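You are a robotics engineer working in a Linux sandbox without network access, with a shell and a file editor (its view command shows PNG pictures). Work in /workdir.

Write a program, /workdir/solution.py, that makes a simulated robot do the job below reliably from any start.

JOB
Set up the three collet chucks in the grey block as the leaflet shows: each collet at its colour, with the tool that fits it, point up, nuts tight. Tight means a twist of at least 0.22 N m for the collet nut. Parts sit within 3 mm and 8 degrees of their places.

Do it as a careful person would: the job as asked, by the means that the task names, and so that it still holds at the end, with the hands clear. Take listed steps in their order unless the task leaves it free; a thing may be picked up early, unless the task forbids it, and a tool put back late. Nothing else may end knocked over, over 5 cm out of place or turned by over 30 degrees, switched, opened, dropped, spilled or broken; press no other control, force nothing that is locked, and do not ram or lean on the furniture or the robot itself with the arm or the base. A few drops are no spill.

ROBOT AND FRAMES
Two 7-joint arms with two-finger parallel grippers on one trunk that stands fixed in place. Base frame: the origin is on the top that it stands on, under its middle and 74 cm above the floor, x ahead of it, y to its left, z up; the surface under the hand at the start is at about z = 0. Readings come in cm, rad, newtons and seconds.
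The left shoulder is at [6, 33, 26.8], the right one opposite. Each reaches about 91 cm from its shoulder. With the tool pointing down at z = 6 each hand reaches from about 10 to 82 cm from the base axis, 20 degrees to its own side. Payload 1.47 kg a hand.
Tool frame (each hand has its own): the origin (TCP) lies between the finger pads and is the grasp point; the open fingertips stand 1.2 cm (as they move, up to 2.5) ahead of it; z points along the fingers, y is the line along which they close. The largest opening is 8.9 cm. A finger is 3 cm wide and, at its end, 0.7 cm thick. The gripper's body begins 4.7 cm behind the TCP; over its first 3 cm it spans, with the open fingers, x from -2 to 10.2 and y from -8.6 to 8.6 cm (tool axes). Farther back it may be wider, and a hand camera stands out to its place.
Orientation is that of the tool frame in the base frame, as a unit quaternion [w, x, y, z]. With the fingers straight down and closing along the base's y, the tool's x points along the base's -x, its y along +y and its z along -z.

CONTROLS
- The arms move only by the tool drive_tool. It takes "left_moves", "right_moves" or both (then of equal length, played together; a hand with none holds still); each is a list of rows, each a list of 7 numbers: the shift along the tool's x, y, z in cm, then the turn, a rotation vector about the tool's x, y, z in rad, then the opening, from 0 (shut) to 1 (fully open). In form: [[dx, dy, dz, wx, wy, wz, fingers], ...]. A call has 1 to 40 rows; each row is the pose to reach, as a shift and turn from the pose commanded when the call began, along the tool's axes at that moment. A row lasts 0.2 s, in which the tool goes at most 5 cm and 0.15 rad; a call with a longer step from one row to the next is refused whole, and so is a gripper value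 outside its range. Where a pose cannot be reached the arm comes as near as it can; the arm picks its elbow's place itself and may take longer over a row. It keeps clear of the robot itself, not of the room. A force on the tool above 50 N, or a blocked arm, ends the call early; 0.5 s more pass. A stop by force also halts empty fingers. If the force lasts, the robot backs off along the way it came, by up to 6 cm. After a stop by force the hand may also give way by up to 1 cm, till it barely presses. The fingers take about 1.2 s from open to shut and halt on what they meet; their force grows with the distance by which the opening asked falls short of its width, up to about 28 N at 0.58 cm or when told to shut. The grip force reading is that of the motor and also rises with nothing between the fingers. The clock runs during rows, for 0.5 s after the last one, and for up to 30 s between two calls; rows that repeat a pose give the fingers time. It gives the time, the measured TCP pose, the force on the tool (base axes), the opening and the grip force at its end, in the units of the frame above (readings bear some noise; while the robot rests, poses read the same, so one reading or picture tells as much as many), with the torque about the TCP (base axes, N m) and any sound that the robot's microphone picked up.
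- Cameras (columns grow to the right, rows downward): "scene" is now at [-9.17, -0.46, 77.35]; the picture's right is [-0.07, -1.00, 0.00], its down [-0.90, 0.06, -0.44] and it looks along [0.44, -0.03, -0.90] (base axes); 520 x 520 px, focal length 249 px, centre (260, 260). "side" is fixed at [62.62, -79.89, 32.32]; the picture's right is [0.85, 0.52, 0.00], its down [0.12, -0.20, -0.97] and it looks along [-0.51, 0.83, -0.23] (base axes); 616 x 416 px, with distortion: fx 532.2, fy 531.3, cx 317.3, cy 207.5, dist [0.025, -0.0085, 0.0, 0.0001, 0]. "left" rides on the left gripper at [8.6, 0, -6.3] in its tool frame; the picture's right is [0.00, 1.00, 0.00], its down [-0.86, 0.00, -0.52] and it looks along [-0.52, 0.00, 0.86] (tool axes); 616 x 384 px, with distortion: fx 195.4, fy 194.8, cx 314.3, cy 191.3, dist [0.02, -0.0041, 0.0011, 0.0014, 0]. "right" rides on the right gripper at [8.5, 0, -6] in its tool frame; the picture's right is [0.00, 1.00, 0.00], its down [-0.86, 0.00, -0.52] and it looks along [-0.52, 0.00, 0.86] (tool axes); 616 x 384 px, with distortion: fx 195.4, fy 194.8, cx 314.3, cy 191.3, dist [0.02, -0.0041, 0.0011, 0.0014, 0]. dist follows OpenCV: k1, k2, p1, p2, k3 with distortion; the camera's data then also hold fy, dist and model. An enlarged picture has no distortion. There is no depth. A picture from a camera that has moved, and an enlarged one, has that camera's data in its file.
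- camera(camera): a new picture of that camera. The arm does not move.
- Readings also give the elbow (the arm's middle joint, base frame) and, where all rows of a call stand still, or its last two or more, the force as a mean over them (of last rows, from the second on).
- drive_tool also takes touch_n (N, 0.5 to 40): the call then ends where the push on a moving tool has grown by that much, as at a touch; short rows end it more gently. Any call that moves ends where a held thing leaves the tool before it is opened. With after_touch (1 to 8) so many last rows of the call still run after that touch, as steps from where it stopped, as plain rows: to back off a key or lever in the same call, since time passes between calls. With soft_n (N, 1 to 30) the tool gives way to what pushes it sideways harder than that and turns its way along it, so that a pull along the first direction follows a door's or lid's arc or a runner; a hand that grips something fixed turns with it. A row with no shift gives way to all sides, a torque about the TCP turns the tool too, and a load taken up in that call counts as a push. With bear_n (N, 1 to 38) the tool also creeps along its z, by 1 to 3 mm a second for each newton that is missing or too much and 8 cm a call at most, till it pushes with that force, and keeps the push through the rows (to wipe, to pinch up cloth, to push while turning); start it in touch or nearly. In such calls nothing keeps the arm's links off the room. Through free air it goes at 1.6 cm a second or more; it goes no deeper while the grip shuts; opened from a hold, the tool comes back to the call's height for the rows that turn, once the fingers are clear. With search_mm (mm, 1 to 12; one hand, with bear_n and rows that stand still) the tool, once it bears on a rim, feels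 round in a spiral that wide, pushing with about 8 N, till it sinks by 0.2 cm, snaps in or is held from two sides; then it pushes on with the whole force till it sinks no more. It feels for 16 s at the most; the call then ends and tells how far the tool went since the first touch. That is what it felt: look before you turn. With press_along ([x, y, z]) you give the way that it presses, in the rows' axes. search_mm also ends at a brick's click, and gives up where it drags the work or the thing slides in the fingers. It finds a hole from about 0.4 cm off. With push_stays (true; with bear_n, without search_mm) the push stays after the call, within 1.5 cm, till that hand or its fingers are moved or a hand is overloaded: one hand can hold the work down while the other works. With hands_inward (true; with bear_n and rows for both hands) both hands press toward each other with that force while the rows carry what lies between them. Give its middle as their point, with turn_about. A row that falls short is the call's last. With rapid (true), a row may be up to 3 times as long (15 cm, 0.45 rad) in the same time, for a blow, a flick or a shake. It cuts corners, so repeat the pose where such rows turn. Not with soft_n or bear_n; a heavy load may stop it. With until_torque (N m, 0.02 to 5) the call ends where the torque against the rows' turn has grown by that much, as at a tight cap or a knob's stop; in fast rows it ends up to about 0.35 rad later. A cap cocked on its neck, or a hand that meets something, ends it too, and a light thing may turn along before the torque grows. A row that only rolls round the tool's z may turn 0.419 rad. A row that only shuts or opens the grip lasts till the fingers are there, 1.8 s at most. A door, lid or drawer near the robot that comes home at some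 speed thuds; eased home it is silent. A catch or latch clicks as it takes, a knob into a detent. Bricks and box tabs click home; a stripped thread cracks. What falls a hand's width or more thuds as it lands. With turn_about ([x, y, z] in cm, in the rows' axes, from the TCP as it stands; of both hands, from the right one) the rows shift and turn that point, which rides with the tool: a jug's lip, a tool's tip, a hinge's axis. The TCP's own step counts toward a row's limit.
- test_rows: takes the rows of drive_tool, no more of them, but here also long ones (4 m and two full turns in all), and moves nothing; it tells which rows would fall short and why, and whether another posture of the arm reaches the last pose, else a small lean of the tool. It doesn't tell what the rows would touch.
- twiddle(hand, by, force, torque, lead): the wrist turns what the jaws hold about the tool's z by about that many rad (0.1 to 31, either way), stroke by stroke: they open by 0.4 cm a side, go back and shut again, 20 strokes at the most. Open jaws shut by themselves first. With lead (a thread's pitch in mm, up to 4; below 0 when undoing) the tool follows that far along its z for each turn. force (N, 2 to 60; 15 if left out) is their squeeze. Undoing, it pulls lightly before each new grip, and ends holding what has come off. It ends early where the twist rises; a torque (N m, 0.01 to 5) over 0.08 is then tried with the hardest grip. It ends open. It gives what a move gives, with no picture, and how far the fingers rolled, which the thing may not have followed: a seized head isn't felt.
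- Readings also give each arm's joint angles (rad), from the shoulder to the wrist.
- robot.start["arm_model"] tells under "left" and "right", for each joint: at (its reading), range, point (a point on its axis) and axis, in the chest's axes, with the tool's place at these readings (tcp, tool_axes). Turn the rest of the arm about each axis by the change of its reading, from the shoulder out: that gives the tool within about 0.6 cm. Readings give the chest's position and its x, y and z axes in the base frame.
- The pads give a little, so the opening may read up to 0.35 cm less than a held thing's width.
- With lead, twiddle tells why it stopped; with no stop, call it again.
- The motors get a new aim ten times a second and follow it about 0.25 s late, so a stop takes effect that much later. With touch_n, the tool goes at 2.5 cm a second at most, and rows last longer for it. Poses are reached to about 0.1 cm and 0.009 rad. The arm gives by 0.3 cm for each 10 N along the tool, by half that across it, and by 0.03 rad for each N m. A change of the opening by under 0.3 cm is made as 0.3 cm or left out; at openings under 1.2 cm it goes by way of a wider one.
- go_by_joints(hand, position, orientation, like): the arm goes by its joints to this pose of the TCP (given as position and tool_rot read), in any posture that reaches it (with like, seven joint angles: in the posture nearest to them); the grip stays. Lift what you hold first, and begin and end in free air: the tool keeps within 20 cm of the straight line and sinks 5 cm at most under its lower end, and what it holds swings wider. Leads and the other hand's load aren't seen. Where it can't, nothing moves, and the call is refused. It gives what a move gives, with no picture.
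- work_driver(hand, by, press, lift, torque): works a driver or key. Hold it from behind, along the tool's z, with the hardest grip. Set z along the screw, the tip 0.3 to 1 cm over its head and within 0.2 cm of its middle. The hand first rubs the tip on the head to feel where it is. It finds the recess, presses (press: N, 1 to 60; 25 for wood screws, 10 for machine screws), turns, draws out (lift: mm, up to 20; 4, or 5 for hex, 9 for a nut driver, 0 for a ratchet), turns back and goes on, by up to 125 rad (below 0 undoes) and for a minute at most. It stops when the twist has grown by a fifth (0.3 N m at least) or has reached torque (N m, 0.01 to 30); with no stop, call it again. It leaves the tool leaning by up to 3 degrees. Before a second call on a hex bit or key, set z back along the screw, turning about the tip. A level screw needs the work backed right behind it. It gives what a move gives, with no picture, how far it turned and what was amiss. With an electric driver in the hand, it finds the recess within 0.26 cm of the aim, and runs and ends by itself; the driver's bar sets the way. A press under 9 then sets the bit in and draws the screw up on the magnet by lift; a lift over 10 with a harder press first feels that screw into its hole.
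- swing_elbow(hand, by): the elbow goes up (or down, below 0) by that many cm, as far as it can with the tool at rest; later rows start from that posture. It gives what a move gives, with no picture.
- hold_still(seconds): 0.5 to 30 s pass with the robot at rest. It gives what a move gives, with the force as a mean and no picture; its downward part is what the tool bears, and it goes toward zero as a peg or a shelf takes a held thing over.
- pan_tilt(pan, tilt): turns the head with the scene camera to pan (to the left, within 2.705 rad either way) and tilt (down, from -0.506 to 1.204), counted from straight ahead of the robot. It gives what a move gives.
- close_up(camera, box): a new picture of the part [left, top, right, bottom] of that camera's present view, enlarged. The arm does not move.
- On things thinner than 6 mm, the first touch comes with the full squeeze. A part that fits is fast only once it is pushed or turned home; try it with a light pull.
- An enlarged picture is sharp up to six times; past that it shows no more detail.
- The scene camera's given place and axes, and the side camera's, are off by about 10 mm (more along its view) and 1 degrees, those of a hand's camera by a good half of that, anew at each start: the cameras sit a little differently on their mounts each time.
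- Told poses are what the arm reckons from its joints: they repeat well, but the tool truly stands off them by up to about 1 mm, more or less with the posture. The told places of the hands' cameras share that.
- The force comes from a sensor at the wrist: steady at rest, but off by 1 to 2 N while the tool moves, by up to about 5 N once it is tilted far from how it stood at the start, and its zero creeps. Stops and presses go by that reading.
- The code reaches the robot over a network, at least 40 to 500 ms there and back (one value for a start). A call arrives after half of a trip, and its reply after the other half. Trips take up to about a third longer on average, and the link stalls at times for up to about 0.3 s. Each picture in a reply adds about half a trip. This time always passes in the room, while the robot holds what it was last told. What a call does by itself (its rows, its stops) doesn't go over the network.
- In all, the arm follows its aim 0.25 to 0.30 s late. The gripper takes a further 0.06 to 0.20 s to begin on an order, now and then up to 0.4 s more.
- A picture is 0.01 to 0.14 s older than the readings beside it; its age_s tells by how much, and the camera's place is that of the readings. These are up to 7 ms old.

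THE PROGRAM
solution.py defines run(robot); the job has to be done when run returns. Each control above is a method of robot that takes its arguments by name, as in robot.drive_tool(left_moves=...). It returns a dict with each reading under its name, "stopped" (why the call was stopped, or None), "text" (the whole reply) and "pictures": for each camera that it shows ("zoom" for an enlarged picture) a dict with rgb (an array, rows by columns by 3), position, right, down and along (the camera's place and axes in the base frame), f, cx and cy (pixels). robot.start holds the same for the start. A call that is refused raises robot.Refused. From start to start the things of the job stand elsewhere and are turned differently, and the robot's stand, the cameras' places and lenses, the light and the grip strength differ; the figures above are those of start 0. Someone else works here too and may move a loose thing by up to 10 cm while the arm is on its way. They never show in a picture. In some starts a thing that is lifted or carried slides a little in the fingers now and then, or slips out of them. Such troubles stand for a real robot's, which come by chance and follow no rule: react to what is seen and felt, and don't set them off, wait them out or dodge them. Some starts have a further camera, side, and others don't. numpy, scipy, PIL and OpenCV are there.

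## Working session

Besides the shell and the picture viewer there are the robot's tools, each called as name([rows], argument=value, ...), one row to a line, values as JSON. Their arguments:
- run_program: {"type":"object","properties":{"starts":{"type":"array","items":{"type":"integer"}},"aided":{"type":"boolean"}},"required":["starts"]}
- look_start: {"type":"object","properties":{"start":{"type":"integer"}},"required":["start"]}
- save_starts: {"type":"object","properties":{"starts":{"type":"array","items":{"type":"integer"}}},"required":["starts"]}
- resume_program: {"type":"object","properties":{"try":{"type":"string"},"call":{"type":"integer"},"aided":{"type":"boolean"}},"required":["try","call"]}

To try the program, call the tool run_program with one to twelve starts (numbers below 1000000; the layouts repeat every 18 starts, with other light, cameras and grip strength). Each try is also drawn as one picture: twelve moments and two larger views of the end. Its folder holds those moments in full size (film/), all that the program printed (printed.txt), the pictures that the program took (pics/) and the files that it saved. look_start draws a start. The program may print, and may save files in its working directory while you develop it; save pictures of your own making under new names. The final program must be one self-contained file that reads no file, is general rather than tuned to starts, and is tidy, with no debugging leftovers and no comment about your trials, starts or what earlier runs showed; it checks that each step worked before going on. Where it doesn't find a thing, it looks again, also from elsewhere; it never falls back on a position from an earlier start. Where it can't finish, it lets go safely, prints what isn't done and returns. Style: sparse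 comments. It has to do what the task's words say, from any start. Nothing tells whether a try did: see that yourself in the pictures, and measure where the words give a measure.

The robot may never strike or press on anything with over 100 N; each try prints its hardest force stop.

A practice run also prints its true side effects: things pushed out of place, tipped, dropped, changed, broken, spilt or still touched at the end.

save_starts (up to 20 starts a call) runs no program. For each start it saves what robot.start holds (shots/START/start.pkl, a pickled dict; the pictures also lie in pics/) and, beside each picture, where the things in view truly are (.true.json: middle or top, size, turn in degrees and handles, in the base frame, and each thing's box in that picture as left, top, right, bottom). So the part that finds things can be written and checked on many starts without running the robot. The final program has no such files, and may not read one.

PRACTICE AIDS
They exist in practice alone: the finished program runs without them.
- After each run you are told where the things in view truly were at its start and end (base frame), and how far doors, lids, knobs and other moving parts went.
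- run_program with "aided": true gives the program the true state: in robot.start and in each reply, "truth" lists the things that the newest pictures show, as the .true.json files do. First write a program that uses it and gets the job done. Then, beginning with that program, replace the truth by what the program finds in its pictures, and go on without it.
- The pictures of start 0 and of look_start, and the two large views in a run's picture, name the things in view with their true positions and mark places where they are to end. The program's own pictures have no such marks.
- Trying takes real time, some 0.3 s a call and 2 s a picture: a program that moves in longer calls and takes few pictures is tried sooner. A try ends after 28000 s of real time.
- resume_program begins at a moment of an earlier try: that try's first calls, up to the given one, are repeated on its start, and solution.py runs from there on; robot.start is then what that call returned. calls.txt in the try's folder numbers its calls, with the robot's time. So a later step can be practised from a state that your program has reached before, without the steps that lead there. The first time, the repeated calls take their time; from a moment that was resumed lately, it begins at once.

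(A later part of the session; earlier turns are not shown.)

View /workdir/v/a.png

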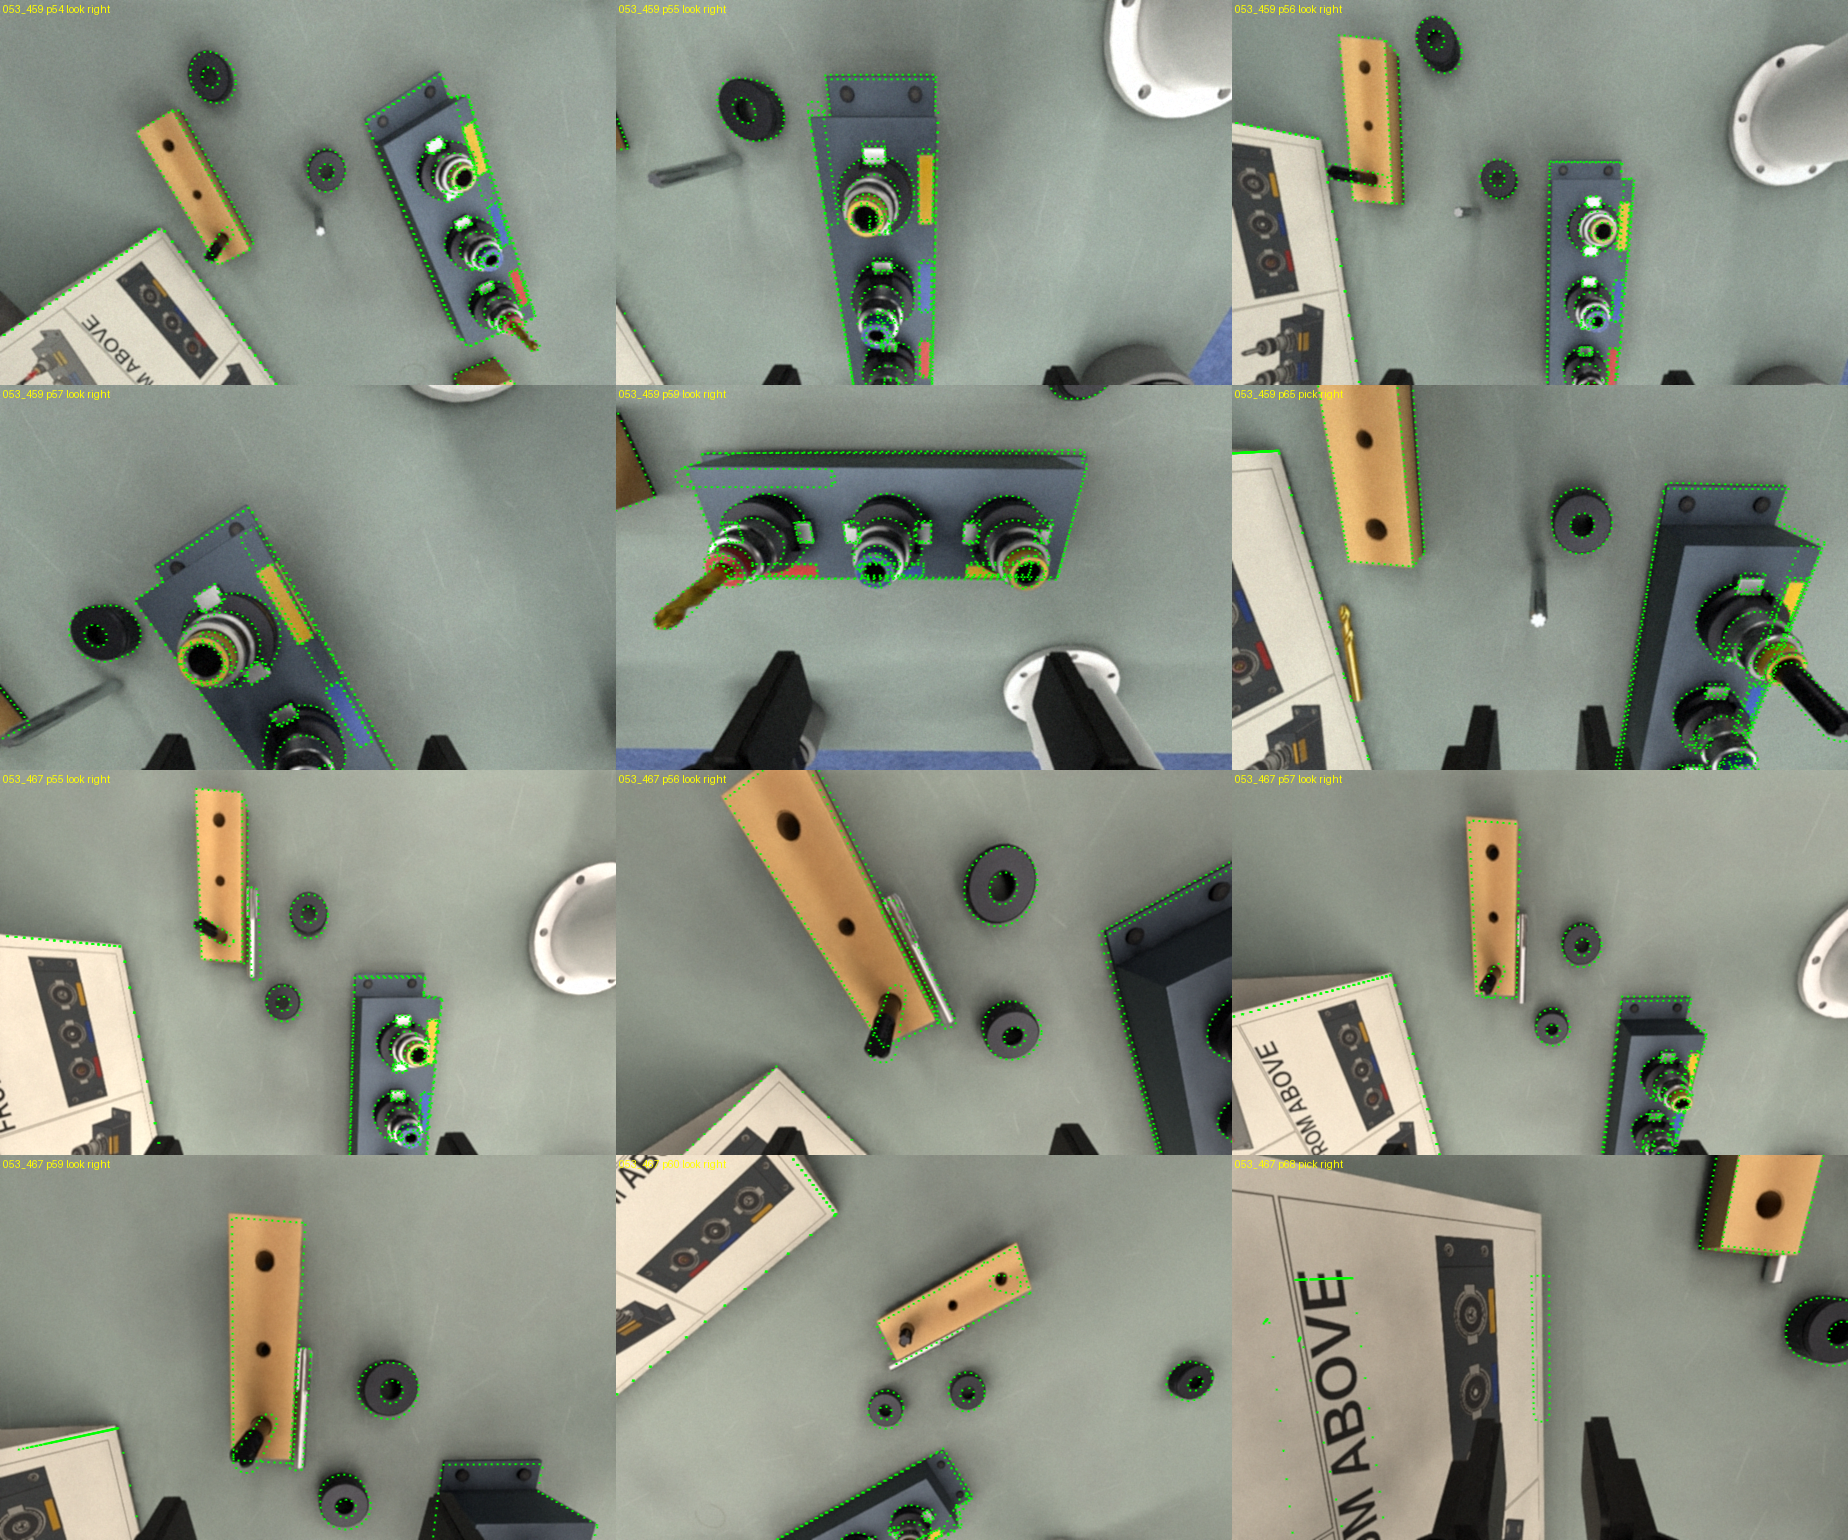

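```bash
cd /workdir; for r in 031 033 037 043 046 047 048 049 050; do cat runs/${r}_start*/printed.txt; done | grep -o "the [a-z ]* slipped" | sort | uniq -c; ls -d runs/{031,033,037,043,046,047,048,049,050}_start* | wc -l; echo; sed -n '/SABOTAGE drop yellow/,$p' runs/053_start465/say.txt | grep -v "refine grey\|refine leaflet" | cut -c1-190 | head -40
```

```text
      3 the black tap slipped
      7 the blue collet slipped
     15 the chuck slipped
      4 the gold drill slipped
     17 the nut slipped
      6 the red collet slipped
      1 the silver reamer slipped
      1 the yellow collet slipped
88
```

```bash
cd /workdir; grep -v "refine grey\|refine leaflet\|FAILED" runs/053_start457/say.txt | cut -c1-190 | sed -n 8,75p
```

```text
[26 p6 72s] go look right [ 12.3 -58.1  33.1] yaw -120 pitch 15 cost 0.2
[27 p7 76s] observe eye [ 16. -52.  42.] missing ['red collet']
[29 p7 82s] go look right [15.2  7.1 29.5] yaw -30 pitch 30 cost 1.1
[30 p8 84s] observe eye [11. 10. 40.] missing ['red collet']
[35 p8 95s] go look left [48.  38.6 33.6] yaw 90 pitch 15 cost 0.2
[45 p12 107s] mount [ 8.37  0.47 -6.81] 0.92
[46 p13 111s] observe eye [48. 32. 42.] missing ['red collet']
[50 p13 122s] go look right [ 55.9 -36.2  29.7] yaw -90 pitch 0 cost 0.3
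[51 p14 125s] observe eye [ 56. -27.  36.] missing ['red collet']
[55 p14 135s] go look left [12.8 58.3 29.9] yaw 60 pitch 30 cost 1.1
[56 p15 136s] observe eye [11. 55. 40.] missing ['red collet']
[59 p15 144s] go look left [ 26.1 -23.8  23.7] yaw 30 pitch 45 cost 4.8
[60 p16 147s] observe eye [ 25. -24.  34.] missing []
[60 p16 147s] ===== fill red 0
[64 p16 158s] go approach left [17.   9.4  3.9] yaw 144 pitch 14 cost 2.3
[66 p17 163s] observe eye [22.  5. 25.] missing []
[68 p18 169s]  refine chuck sup 0.77 [22.49  5.63  0.84] true-est [-0.07  0.07 -0.02] tilt 74/73.3 yaw 75.9
[73 p18 187s] go insert left [22.8 -3.1  9.2] yaw 148 pitch -59 cost 2.5
[74 p19 188s]  fit chuck sup 0.91 foot [21.83 -2.56 11.94] d [-0.07  0.01 -0.01] deg [-1.9  0.8 -1. ]
[74 p19 188s]  GRIP prior true-est [ 0.01 -0.   -0.06] tilt 1/0.0 yaw 0.0 | post true-est [ 0.03 -0.   -0.06] tilt 1/0.0 yaw -1.0
[74 p19 188s]  fit grey block sup 1.00 foot [21.9  -9.92 -0.  ] d [0.01 0.11 0.  ] deg [ 0.  0. -0.]
[75 p19 199s]  feel False tcp [22.88 -3.06  8.56] foot [21.92 -2.43  1.48] F [-0.8, 0.4, -2.9] w 4.56
[78 p20 204s]  SIGHT False chuck sup 0.60 dz 0.74 true-est [-0.08  0.06  0.14] tilt 0/0.0 yaw 8.5
[80 p20 207s] go look left [26.5 -4.5 19.7] yaw 150 pitch -15 cost 0.5
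[82 p21 209s]  SIGHT False chuck sup 0.70 dz 0.71 true-est [-0.02  0.03  0.17] tilt 0/0.0 yaw 3.1
[82 p21 209s] !! red: the chuck stands too high
[84 p21 213s] go approach left [21.9 -2.4 10.7] yaw 75 pitch 0 cost 0.0
[89 p21 225s] !! red: the fingers did not close on the chuck
[92 p21 233s] go approach left [31.9  6.3  9.4] yaw 75 pitch 0 cost 0.0
[94 p22 237s] observe eye [29. -2. 28.] missing ['chuck']
[96 p23 244s]  refine chuck sup 0.90 [32.12  6.23  0.  ] true-est [-0.02 -0.03  0.  ] tilt 0/0.0 yaw 0.6
[101 p23 260s] go insert left [21.9 -2.5 11.5] yaw 73 pitch -0 cost 0.0
[102 p24 262s]  fit chuck sup 0.85 foot [21.97 -2.49 11.97] d [ 0.06 -0.06 -0.01] deg [0.4 0.7 0. ]
[102 p24 262s]  GRIP prior true-est [-0.    0.02 -0.04] tilt 1/0.1 yaw -0.1 | post true-est [-0.02  0.02 -0.03] tilt 1/0.1 yaw -0.1
[102 p24 262s]  fit grey block sup 0.93 foot [ 21.99 -10.01  -0.  ] d [ 0.06 -0.07  0.  ] deg [ 0.   0.  -0.1]
[103 p24 267s]  feel False tcp [22.   -2.57 20.39] foot [22.03 -2.56 10.99] F [-0.4, 0.2, -4.1] w 3.0
[106 p24 274s] go insert left [22.  -2.5 11.5] yaw 73 pitch -0 cost 0.0
[107 p25 275s]  fit chuck sup 0.86 foot [22.1  -2.53 12.05] d [-0.03 -0.08 -0.01] deg [0.6 0.  0.5]
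[107 p25 275s]  GRIP prior true-est [-0.03  0.01 -0.06] tilt 1/0.1 yaw -0.1 | post true-est [-0.02  0.01 -0.05] tilt 1/0.1 yaw 0.2
[107 p25 275s]  fit grey block sup 0.90 foot [ 21.98 -10.01  -0.  ] d [-0.01 -0.    0.  ] deg [ 0.  0. -0.]
[108 p25 282s]  feel False tcp [21.93 -2.51 19.44] foot [21.97 -2.5  10.05] F [-0.7, -0.1, -3.0] w 3.0
[111 p25 286s] go insert left [22.  -2.5 11.5] yaw 73 pitch -0 cost 0.0
[112 p26 287s]  fit chuck sup 0.87 foot [22.   -2.55 11.98] d [ 0.04 -0.03  0.01] deg [0.2 0.5 0.8]
[112 p26 287s]  GRIP prior true-est [-0.01  0.02 -0.01] tilt 0/0.4 yaw -0.8 | post true-est [-0.02  0.02 -0.01] tilt 0/0.4 yaw -0.4
[112 p26 287s]  fit grey block sup 0.92 foot [ 21.98 -10.02  -0.  ] d [ 0.   -0.01  0.  ] deg [0. 0. 0.]
[113 p26 291s]  feel False tcp [21.97 -2.54 19.43] foot [21.97 -2.5  10.04] F [-0.8, 0.1, -2.6] w 3.0
[116 p26 296s] go insert left [22.  -2.6 11.5] yaw 73 pitch -0 cost 0.0
[117 p27 297s]  fit chuck sup 0.87 foot [21.96 -2.56 11.97] d [ 0.06 -0.02  0.01] deg [0.1 0.7 0.7]
[117 p27 297s]  GRIP prior true-est [-0.01 -0.04 -0.02] tilt 0/0.1 yaw 0.0 | post true-est [-0.02 -0.04 -0.01] tilt 0/0.1 yaw 0.4
[117 p27 297s]  fit grey block sup 0.90 foot [ 21.98 -10.03  -0.  ] d [-0.01 -0.01  0.  ] deg [ 0.  0. -0.]
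[118 p27 301s]  feel False tcp [21.94 -2.54 19.44] foot [21.94 -2.52 10.06] F [-0.5, 0.2, -2.6] w 3.0
[119 p27 303s] !! red: the chuck does not go in at red
[120 p28 305s]  fit chuck sup 0.86 foot [21.96 -2.59 11.95] d [0.02 0.01 0.02] deg [-0.2  0.4  0.9]
[120 p28 305s]  GRIP prior true-est [-0.07  0.   -0.03] tilt 0/0.1 yaw -0.0 | post true-est [-0.08  0.   -0.03] tilt 0/0.1 yaw 0.4
[122 p28 310s] go free_hand left [36.  -0.   9.4] yaw 90 pitch -0 cost 0.0
[123 p28 323s]  feel False tcp [36.05 -0.04  9.4 ] foot [36.06 -0.02  0.02] F [-0.4, 0.4, -2.4] w 3.0
[127 p28 330s] go approach left [36.1 -0.   9.4] yaw 75 pitch 0 cost 0.0
[129 p29 340s] observe eye [33. -8. 28.] missing ['chuck']
[131 p30 347s]  refine chuck sup 0.87 [36.06  0.09  0.  ] true-est [ 0.05  0.01 -0.  ] tilt 0/0.1 yaw 0.7
[136 p30 362s] go insert left [22.  -2.6 11.5] yaw 60 pitch -0 cost 0.0
[137 p31 363s]  fit chuck sup 0.87 foot [21.99 -2.58 11.99] d [ 0.08 -0.06 -0.01] deg [ 0.4  0.7 -0.5]
[137 p31 363s]  GRIP prior true-est [-0.01 -0.03 -0.02] tilt 0/0.2 yaw 0.2 | post true-est [-0.03 -0.03 -0.01] tilt 0/0.1 yaw -0.1
[137 p31 363s]  fit grey block sup 0.88 foot [ 21.99 -10.    -0.  ] d [0.01 0.03 0.  ] deg [ 0.  0. -0.]
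[138 p31 368s]  feel False tcp [21.94 -2.46 19.41] foot [21.98 -2.42 10.03] F [-0.5, 0.2, -2.7] w 3.08
[141 p31 374s] go insert left [22.  -2.5 11.5] yaw 59 pitch -0 cost 0.0
[142 p32 375s]  fit chuck sup 0.84 foot [22.09 -2.66 11.96] d [ 0.05 -0.05 -0.01] deg [ 0.3  0.6 -0.3]
[142 p32 375s]  GRIP prior true-est [-0.01 -0.03 -0.04] tilt 0/0.1 yaw -0.1 | post true-est [-0.02 -0.03 -0.04] tilt 0/0.1 yaw -0.2
[142 p32 375s]  fit grey block sup 0.88 foot [ 22.   -10.01  -0.  ] d [ 0.01 -0.01  0.  ] deg [0. 0. 0.]
```

```bash
cd /workdir && ls && wc -l src/*.py && cat build.sh && cat ed.py && diff -r src old/src_ctx12b && echo same
```

```text
__pycache__
build.sh
cal.pkl
cb.pkl
cb.py
chk.sh
col.pkl
d1.py
d2.py
dbg.py
dev.py
dev_old.py
e1.py
e2.py
ed.py
fake.py
fing.pkl
fp.py
g1.py
g10.py
g11.py
g12.py
g13.py
g14.py
g15.py
g16.py
g2.py
g3.py
g4.py
g5.py
g6.py
g7.py
g8.py
g9.py
held.py
lg.py
lie.py
logmont.py
lst.py
m0.py
m1.py
m1b.py
m2.py
m3.py
mg.py
mg2.py
mg3.py
mgs.sh
mont.py
mounts.pkl
mr.py
nb.py
nb2.py
nb3.py
nb4.py
nb5.py
off.py
old
only_survey.py
pics
pm.py
q.py
res.sh
rk.py
ro.py
rp.py
runs
s1.py
s2.py
s3.py
sab.py
sb.py
sh.py
shots
solution.py
src
start0
t1.py
t10.py
t2.py
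t3.py
t4.py
t5.py
t6.py
t7.py
t8.py
t9.py
tb.py
u1.py
u2.py
u3.py
u4.py
v
x_304.py
x_base.py
x_drag.py
x_probe.py
x_roll.py
   137 src/a_geom.py
    98 src/b_kin.py
   388 src/c_hand.py
   163 src/d_see.py
   150 src/e_shapes.py
   271 src/f_fit.py
   278 src/g_world.py
   712 src/h_job.py
  2197 total
#!/bin/bash
# build.sh [extra files...] -> solution.py
cd /workdir; cat src/*.py "$@" > solution.py; python3 -m py_compile solution.py && wc -l solution.py
def sub(f,a,b,n=1):
    f=f if '/' in f or f.endswith('.py') else [x for x in __import__('glob').glob('/workdir/src/*.py') if x.split('/')[-1].startswith(f)][0]
    s=open(f).read(); assert s.count(a)>=1,(f,a); assert n==0 or s.count(a)==n,(f,a,s.count(a)); open(f,'w').write(s.replace(a,b))
def cut(f,a,b,new):
    f=f if '/' in f or f.endswith('.py') else [x for x in __import__('glob').glob('/workdir/src/*.py') if x.split('/')[-1].startswith(f)][0]
    s=open(f).read(); i=s.index(a); j=s.index(b,i+1) if b else len(s); open(f,'w').write(s[:i]+new+s[j:])
same
```

```bash
cd /workdir && cat src/g_world.py
```

```text
# ---------------------------------------------------------------- keeping track of the things

class Thing:
    """A shape at pose T, known to about error cm. It rests on the table unless it has a holder."""

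    def __init__(self, shape, T, error=0.1, holder=None, merit=0.0):
        self.shape, self.T, self.error, self.holder = shape, T, error, holder
        self.merit, self.support = merit, 0.0

    middle = property(lambda self: apply(self.T, self.shape.middle))
    axis = property(lambda self: self.T[:3, 2])
    upright = property(lambda self: self.T[2, 2] > 0.9)

    def solids(self, doubt=1.0):
        return [Solid(self.T @ T, half, min(self.error, doubt)) for T, half in self.shape.bulk]


def stances(shape, view, spot, floor):
    """Groups of poses in which a shape can rest at that height with its key material at that pixel, and their odds."""
    def placed(turn):
        T = shape.settled(pose(turn=turn), floor) if shape.round else pose(turn=turn)
        anchor = apply(T, shape.anchor)
        return shifted(T, view.at_height(spot, anchor[2]) - anchor)

    if not shape.round:
        yaws = range(0, 180, 6) if shape.key == WOOD else range(-40, 41, 5)
        return [(1, [placed(rot(Z * rad(yaw))) for yaw in yaws])]
    lean = rot(Y * rad(80 if shape is CHUCK else 90))
    groups = [(0.95 if shape is CHUCK else 0.8, [placed(rot(Z * rad(half + yaw)) @ lean) for yaw in range(0, 180, 15)])
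              for half in (0, 180)]
    spins = range(0, 180, 15) if shape is CHUCK else [0]
    groups.append((0.8 if shape in TOOLS else 1, [placed(rot(Z * rad(spin))) for spin in spins]))
    return groups + ([(0.8, [placed(rot(X * np.pi))])] if shape is NUT or shape in COLLETS else [])


class World:
    def __init__(self):
        self.things, self.in_rack, self.fallen = [], list(TOOLS), set()
        self.confirmed, self.earlier, self.doubted, self.last_seen = [], [], [], {}
        self.due = {shape: shape.count for shape in [BLOCK, LEAFLET, CARRIER, RACK, CHUCK, NUT] + COLLETS + TOOLS}

    def every(self, shape):
        return [thing for thing in self.things if thing.shape is shape]

    def missing(self, shape):
        return len(self.every(shape)) < self.due[shape]

    def expect_in_rack(self, shape, there):
        self.in_rack = [tool for tool in TOOLS if (there if tool is shape else tool in self.in_rack)]

    def forget(self, thing):
        self.things = [t for t in self.things if thing not in (t, t.holder)]
        self.doubted.append(thing)
        self.last_seen[thing.shape] = thing.middle

    def solids(self, *left_out):
        return [solid for thing in self.things if thing not in left_out for solid in thing.solids()]

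    @property
    def centre(self):
        """The middle of the work: the grey block, once it has been found."""
        return next((block.T[:3, 3] for block in self.every(BLOCK)), np.array([28.0, -8, 0]))

    def inset(self, points):
        """How far inside the bench's edge the points lie."""
        return ((40.5, 68) - np.abs(points - self.centre - 6 * X)[..., :2]).min(-1)

    def backdrop(self, view, *left_out):
        """The material that each pixel should show without those things. Fallen parts may lie at the leaflet."""
        def area(shape, T):
            return cv2.dilate(shape.paint(np.zeros_like(image), view, T, 1), np.ones((7, 7))) > 0

        image = np.where(self.inset(view.ground) > 0, TABLE, UNKNOWN).astype(np.uint8)
        things = [thing for thing in self.things if thing not in left_out]
        for thing in sorted(things, key=lambda t: (t.shape.round, -norm(t.middle - view.T[:3, 3]))):
            if thing.shape is BLOCK:
                image[area(BLOCK, thing.T)] = SLATE
            thing.shape.paint(image, view, thing.T)
            if thing.shape is LEAFLET:
                image[area(PRINT if self.fallen else LEAFLET, thing.T)] = UNKNOWN
        image[view.blocked] = UNKNOWN
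        return image

    def masks(self, view, thing):
        """What lies behind the thing in this picture, and what hides it."""
        eye = view.T[:3, 3]
        sight = np.linspace(eye, thing.middle, 20)
        in_the_way = [solid for solid in view.robot if solid.distance(sight).min() < thing.shape.span + 1]
        hidden = view.covered(in_the_way).astype(np.uint8)
        for other in self.things:
            if other is not thing and other.shape.round and norm(other.middle - eye) < norm(thing.middle - eye):
                other.shape.paint(hidden, view, other.T, 1)
        return self.backdrop(view, thing), cv2.dilate(hidden, np.ones((5, 5))) > 0

    def screened(self, thing, eye):
        """The share of a part that the blocks hide from the eye. The leaflet is hidden unless it faces the eye."""
        if thing.shape is LEAFLET:
            return float(unit(eye - thing.middle) @ thing.T[:3, :3] @ (-0.88, 0, 0.47) < 0.35)
        points = apply(thing.T, thing.shape.corners[::5])
        points = points[points[:, 2] > sum(self.berth(thing.shape, thing.T))]
        rays = np.linspace(points, points + 15 * unit(eye - points), 16, axis=1)[:, 1:]
        screens = [solid for t in self.things if t.shape in TOPS for solid in t.solids(0)]
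        return (clearance(rays, 0, screens) < 0).mean() if thing.shape.round and len(points) else 0.0

    def berth(self, shape, T):
        """The height that a thing there rests on, and how much of its length is sunk in a hole."""
        for stand in self.things if shape.round else []:
            x, y, _ = apply(inverse(stand.T) @ T, shape.middle)
            half_x, half_y, top = TOPS.get(stand.shape, (0, 0, 0))
            if abs(x) < half_x and abs(y) < half_y:
                if T[2, 2] > 0.9 and stand.shape is CARRIER and shape is CHUCK:
                    return 0.6, 4.8
                if T[2, 2] > 0.9 and stand.shape is RACK and shape in TOOLS and np.hypot(x, wrap(y, RACK_PITCH)) < 0.5:
                    return 0.5, 2.5
                return top * (shape in self.fallen), 0.0
        return 0.0, 0.0

    def floors(self, shape, view, spot):
        """The heights that a thing seen at that pixel may rest on; one that has fallen may lie on top of another."""
        stands = [(t, TOPS[t.shape][2]) for t in self.things if shape in self.fallen and t.shape in TOPS]
        return [0.0] + [top for t, top in stands
                        if clearance(view.at_height(spot, top + shape.span)[None], 0, t.solids(), 9) < 2 * shape.span]

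    def refine(self, thing, view, reach):
        """Fits a resting thing's pose to the picture's edges. Gives the share of its outline that they bear out."""
        shape, start, middle = thing.shape, thing.T, thing.middle
        lying = abs(start[2, 2]) < 0.9
        floor, sunk = self.berth(shape, start)
        across = unit(np.cross(Z, thing.axis))

        def moved(p):
            T = turned(turned(start, thing.axis * p[4], middle), Z * p[2] + across * p[3], middle)
            T = shifted(T, (p[0], p[1], 0))
            return shape.settled(T, floor) if shape.round else T

        spread = (1, 1, 0.2 * (lying or shape is CHUCK or not shape.round), *[0.15 * (lying and shape is CHUCK)] * 2)
        shown = LYING_CHUCK if lying and shape is CHUCK else shape.cut(sunk)
        masks = self.masks(view, thing)
        p, support = fit(view, shown, moved, spread, reach, masks)
        thing.T = moved(p)
        if lying and shape in TOOLS:
            thing.T = point_forward(view, shape, thing.T)
        if shape is NUT and support > 0.4:
            thing.T = hollow_end_down(view, thing.T, masks[1])
        for other in self.things:
            if other.holder is thing:
                other.T = thing.T @ inverse(start) @ other.T
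        return support

    def register(self, view):
        """Makes a picture and the grey block agree; the less certain one gives way more."""
        for block in self.every(BLOCK):
            known, error = block.T, view.error_at(block.middle)
            if view.inside(view.project(block.middle)) and self.refine(block, view, 0.3 + error + block.error) > 0.5:
                weight = block.error ** 2 / (block.error ** 2 + error ** 2)
                turn, eye = swing(known[:3, 0], block.T[:3, 0]), view.T[:3, 3]
                known = turned(shifted(known, weight * (block.T - known)[:3, 3]), weight * turn, block.middle)
                block.error = min(block.error, max(0.8 * error, np.sqrt(weight) * error))
                view.T = turned(view.T, swing(unit(block.middle - eye), unit(apply(known, BLOCK.middle) - eye)), eye)
            block.T = known

    def follow_leaflet(self, view):
        """Fits the leaflet anew if the picture shows its foot; a fallen part may have pushed it."""
        for leaflet in self.every(LEAFLET):
            known, foot = leaflet.T, apply(leaflet.T, np.linspace(*LEAFLET.corners[:2], 20))
            if view.inside(view.project(foot)).mean() > 0.3 and not self.screened(leaflet, view.T[:3, 3]):
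                if max(self.refine(leaflet, view, reach) for reach in (6, 2)) < 0.6:
                    leaflet.T = known

    def observe(self, view):
        """Brings what is known up to date with a picture. Things seen better than before are found afresh."""
        self.register(view)
        if self.fallen:
            self.follow_leaflet(view)
        self.confirmed, self.earlier = [], []
        for thing in [t for t in self.things if not t.holder and t.shape is not BLOCK]:
            if not view.inside(view.project(thing.middle), -view.scale(thing.middle) * thing.shape.span / 2):
                continue
            error = view.error_at(thing.middle)
            match = Evidence(view, self.backdrop(view, thing)).match(thing.shape, [thing.T], 0.3 + error + thing.error)
            if match.seen > (0.45 if thing.shape is LEAFLET else 0.85) and self.screened(thing, view.T[:3, 3]) < 0.5:
                moved = norm(match.T - thing.T) > 0.5 + error + thing.error
                if match.share < 0.15 and match.bare > 0.5 or match.share < -0.05:
                    self.things.remove(thing)
                    self.last_seen[thing.shape] = thing.middle
                elif match.share < 0.3 or error < 0.8 * thing.error or moved:
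                    self.things.remove(thing)
                    self.earlier.append(thing)
                else:
                    self.confirmed.append(thing)
        for shapes in ALIKE:
            self.discover(view, shapes)
            for thing in [t for t in self.earlier if t.shape in shapes]:
                if self.missing(thing.shape) and all(norm(t.middle - thing.middle) > thing.shape.radius
                                                     for t in self.things if t.shape in shapes):
                    self.things.append(thing)
            if RACK in shapes:
                self.stock_rack(view)

    def stock_rack(self, view):
        """Puts the tools that have not been taken yet in the drill block's holes."""
        rack = next((thing for thing in self.confirmed if thing.shape is RACK), None)
        if not rack or not self.in_rack:
            return
        holes = [rack.T @ pose((0, k * RACK_PITCH, 0.5)) for k in (-1, 0, 1)]
        earlier = [thing for thing in self.things if thing.shape in self.in_rack]
        self.things = [thing for thing in self.things if thing not in earlier]
        evidence = Evidence(view, self.backdrop(view))
        shares = {shape: np.array([evidence.match(shape, [T], 0.2).share for T in holes])
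                  for shape in self.in_rack + [BORE]}
        for tool in earlier:
            shares[tool.shape] += [0.6 * tool.merit * (norm((tool.T - T)[:3, 3]) < 2) for T in holes]
        order = max(itertools.permutations(range(3)),
                    key=lambda holes: sum(shares[shape][k] for shape, k in zip(self.in_rack + [BORE] * 2, holes)))
        for shape, k in zip(self.in_rack, order):
            if shape in self.fallen and shares[BORE][k] > max(0.3, shares[shape][k]):
                self.expect_in_rack(shape, False)
            else:
                self.things.append(Thing(shape, holes[k], rack.error, rack, shares[shape][k]))

    def discover(self, view, shapes):
        """Adds the things of these shapes (with one key material) that the picture shows and that were not expected."""
        missing = [s for s in shapes if self.missing(s) and s not in self.in_rack]
        shapes = [s for s in shapes if s in missing or self.due[s] and s not in TOOLS + [BLOCK, LEAFLET]]
        if not shapes:
            return
        evidence = Evidence(view, self.backdrop(view))
        for spot in evidence.spots(shapes[0], 4 + 3 * len(shapes), 0.07 if missing else 0.3):
            thing = self.explain(view, evidence, shapes, spot)
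            if thing and sum(t.shape is thing.shape and norm(t.middle - thing.middle) < 2.5 for t in self.doubted) < 2:
                if not self.missing(thing.shape):
                    stale = [t for t in self.every(thing.shape) if t not in self.confirmed and not t.holder]
                    if not stale or thing.support < 0.7:
                        continue
                    self.things.remove(min(stale, key=lambda t: norm(t.middle - thing.middle)))
                self.things.append(thing)
                self.confirmed.append(thing)
                evidence = Evidence(view, self.backdrop(view))

    def has_room(self, thing):
        """Tells whether a thing can be there, given those that are sure; chucks and tools may stand in their stands."""
        def nested(a, b):
            return a.upright and b.shape is (CARRIER if a.shape is CHUCK else RACK if a.shape in self.in_rack else None)

        sure = [t for t in self.things if t in self.confirmed or t.holder or t.shape in (BLOCK, LEAFLET)]
        solids = [solid for t in sure if not (nested(t, thing) or nested(thing, t)) for solid in t.solids(0)]
        return clearance(thing.middle + np.outer((-0.3, 0, 0.3), thing.axis * thing.shape.length), 0, solids) > 0

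    def explain(self, view, evidence, shapes, spot):
        """The thing that best accounts for what the picture shows at that spot, if any does."""
        matches = []
        for shape in shapes:
            again = [(1.05, [t.T]) for t in self.earlier if t.shape is shape
                     and norm(view.project(apply(t.T, shape.anchor)) - spot) < 0.5 * shape.span * view.scale(t.middle)]
            anew = [group for floor in self.floors(shape, view, spot) for group in stances(shape, view, spot, floor)]
            for odds, poses in again + anew:
                match = evidence.match(shape, poses, 0.3 * shape.span + 0.4 * np.ptp(shape.keyed, axis=0).max())
                if match.share > 0.1:
                    T = shape.settled(match.T, self.berth(shape, match.T)[0]) if shape.round else match.T
                    match = evidence.match(shape, [T], 0.15 * shape.span)
                    if match.share > 0.25 and match.seen > (0.25 if shape is LEAFLET else 0.75):
                        matches.append((odds, match))
        best, top = None, max([odds * match.gain for odds, match in matches], default=0)
        for odds, match in matches:
            if odds * match.gain < 0.65 * top:
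                continue
            shape = match.shape
            thing = Thing(shape, match.T, view.error_at(apply(match.T, shape.middle)) + 0.5 * (1 - match.seen))
            thing.support = self.refine(thing, view, 0.12 * shape.span)
            thing.merit = odds * match.gain * thing.support
            least = 0.45 if shape.round else 0.35 if shape is LEAFLET else 0.57
            plain = thing.support > least and thing.support + min(match.share, 0.8) - match.clutter > 0.8
            possible = self.has_room(thing) and self.screened(thing, view.T[:3, 3]) < 0.6
            if plain and possible and (best is None or thing.merit > best.merit):
                best = thing
        return best
```

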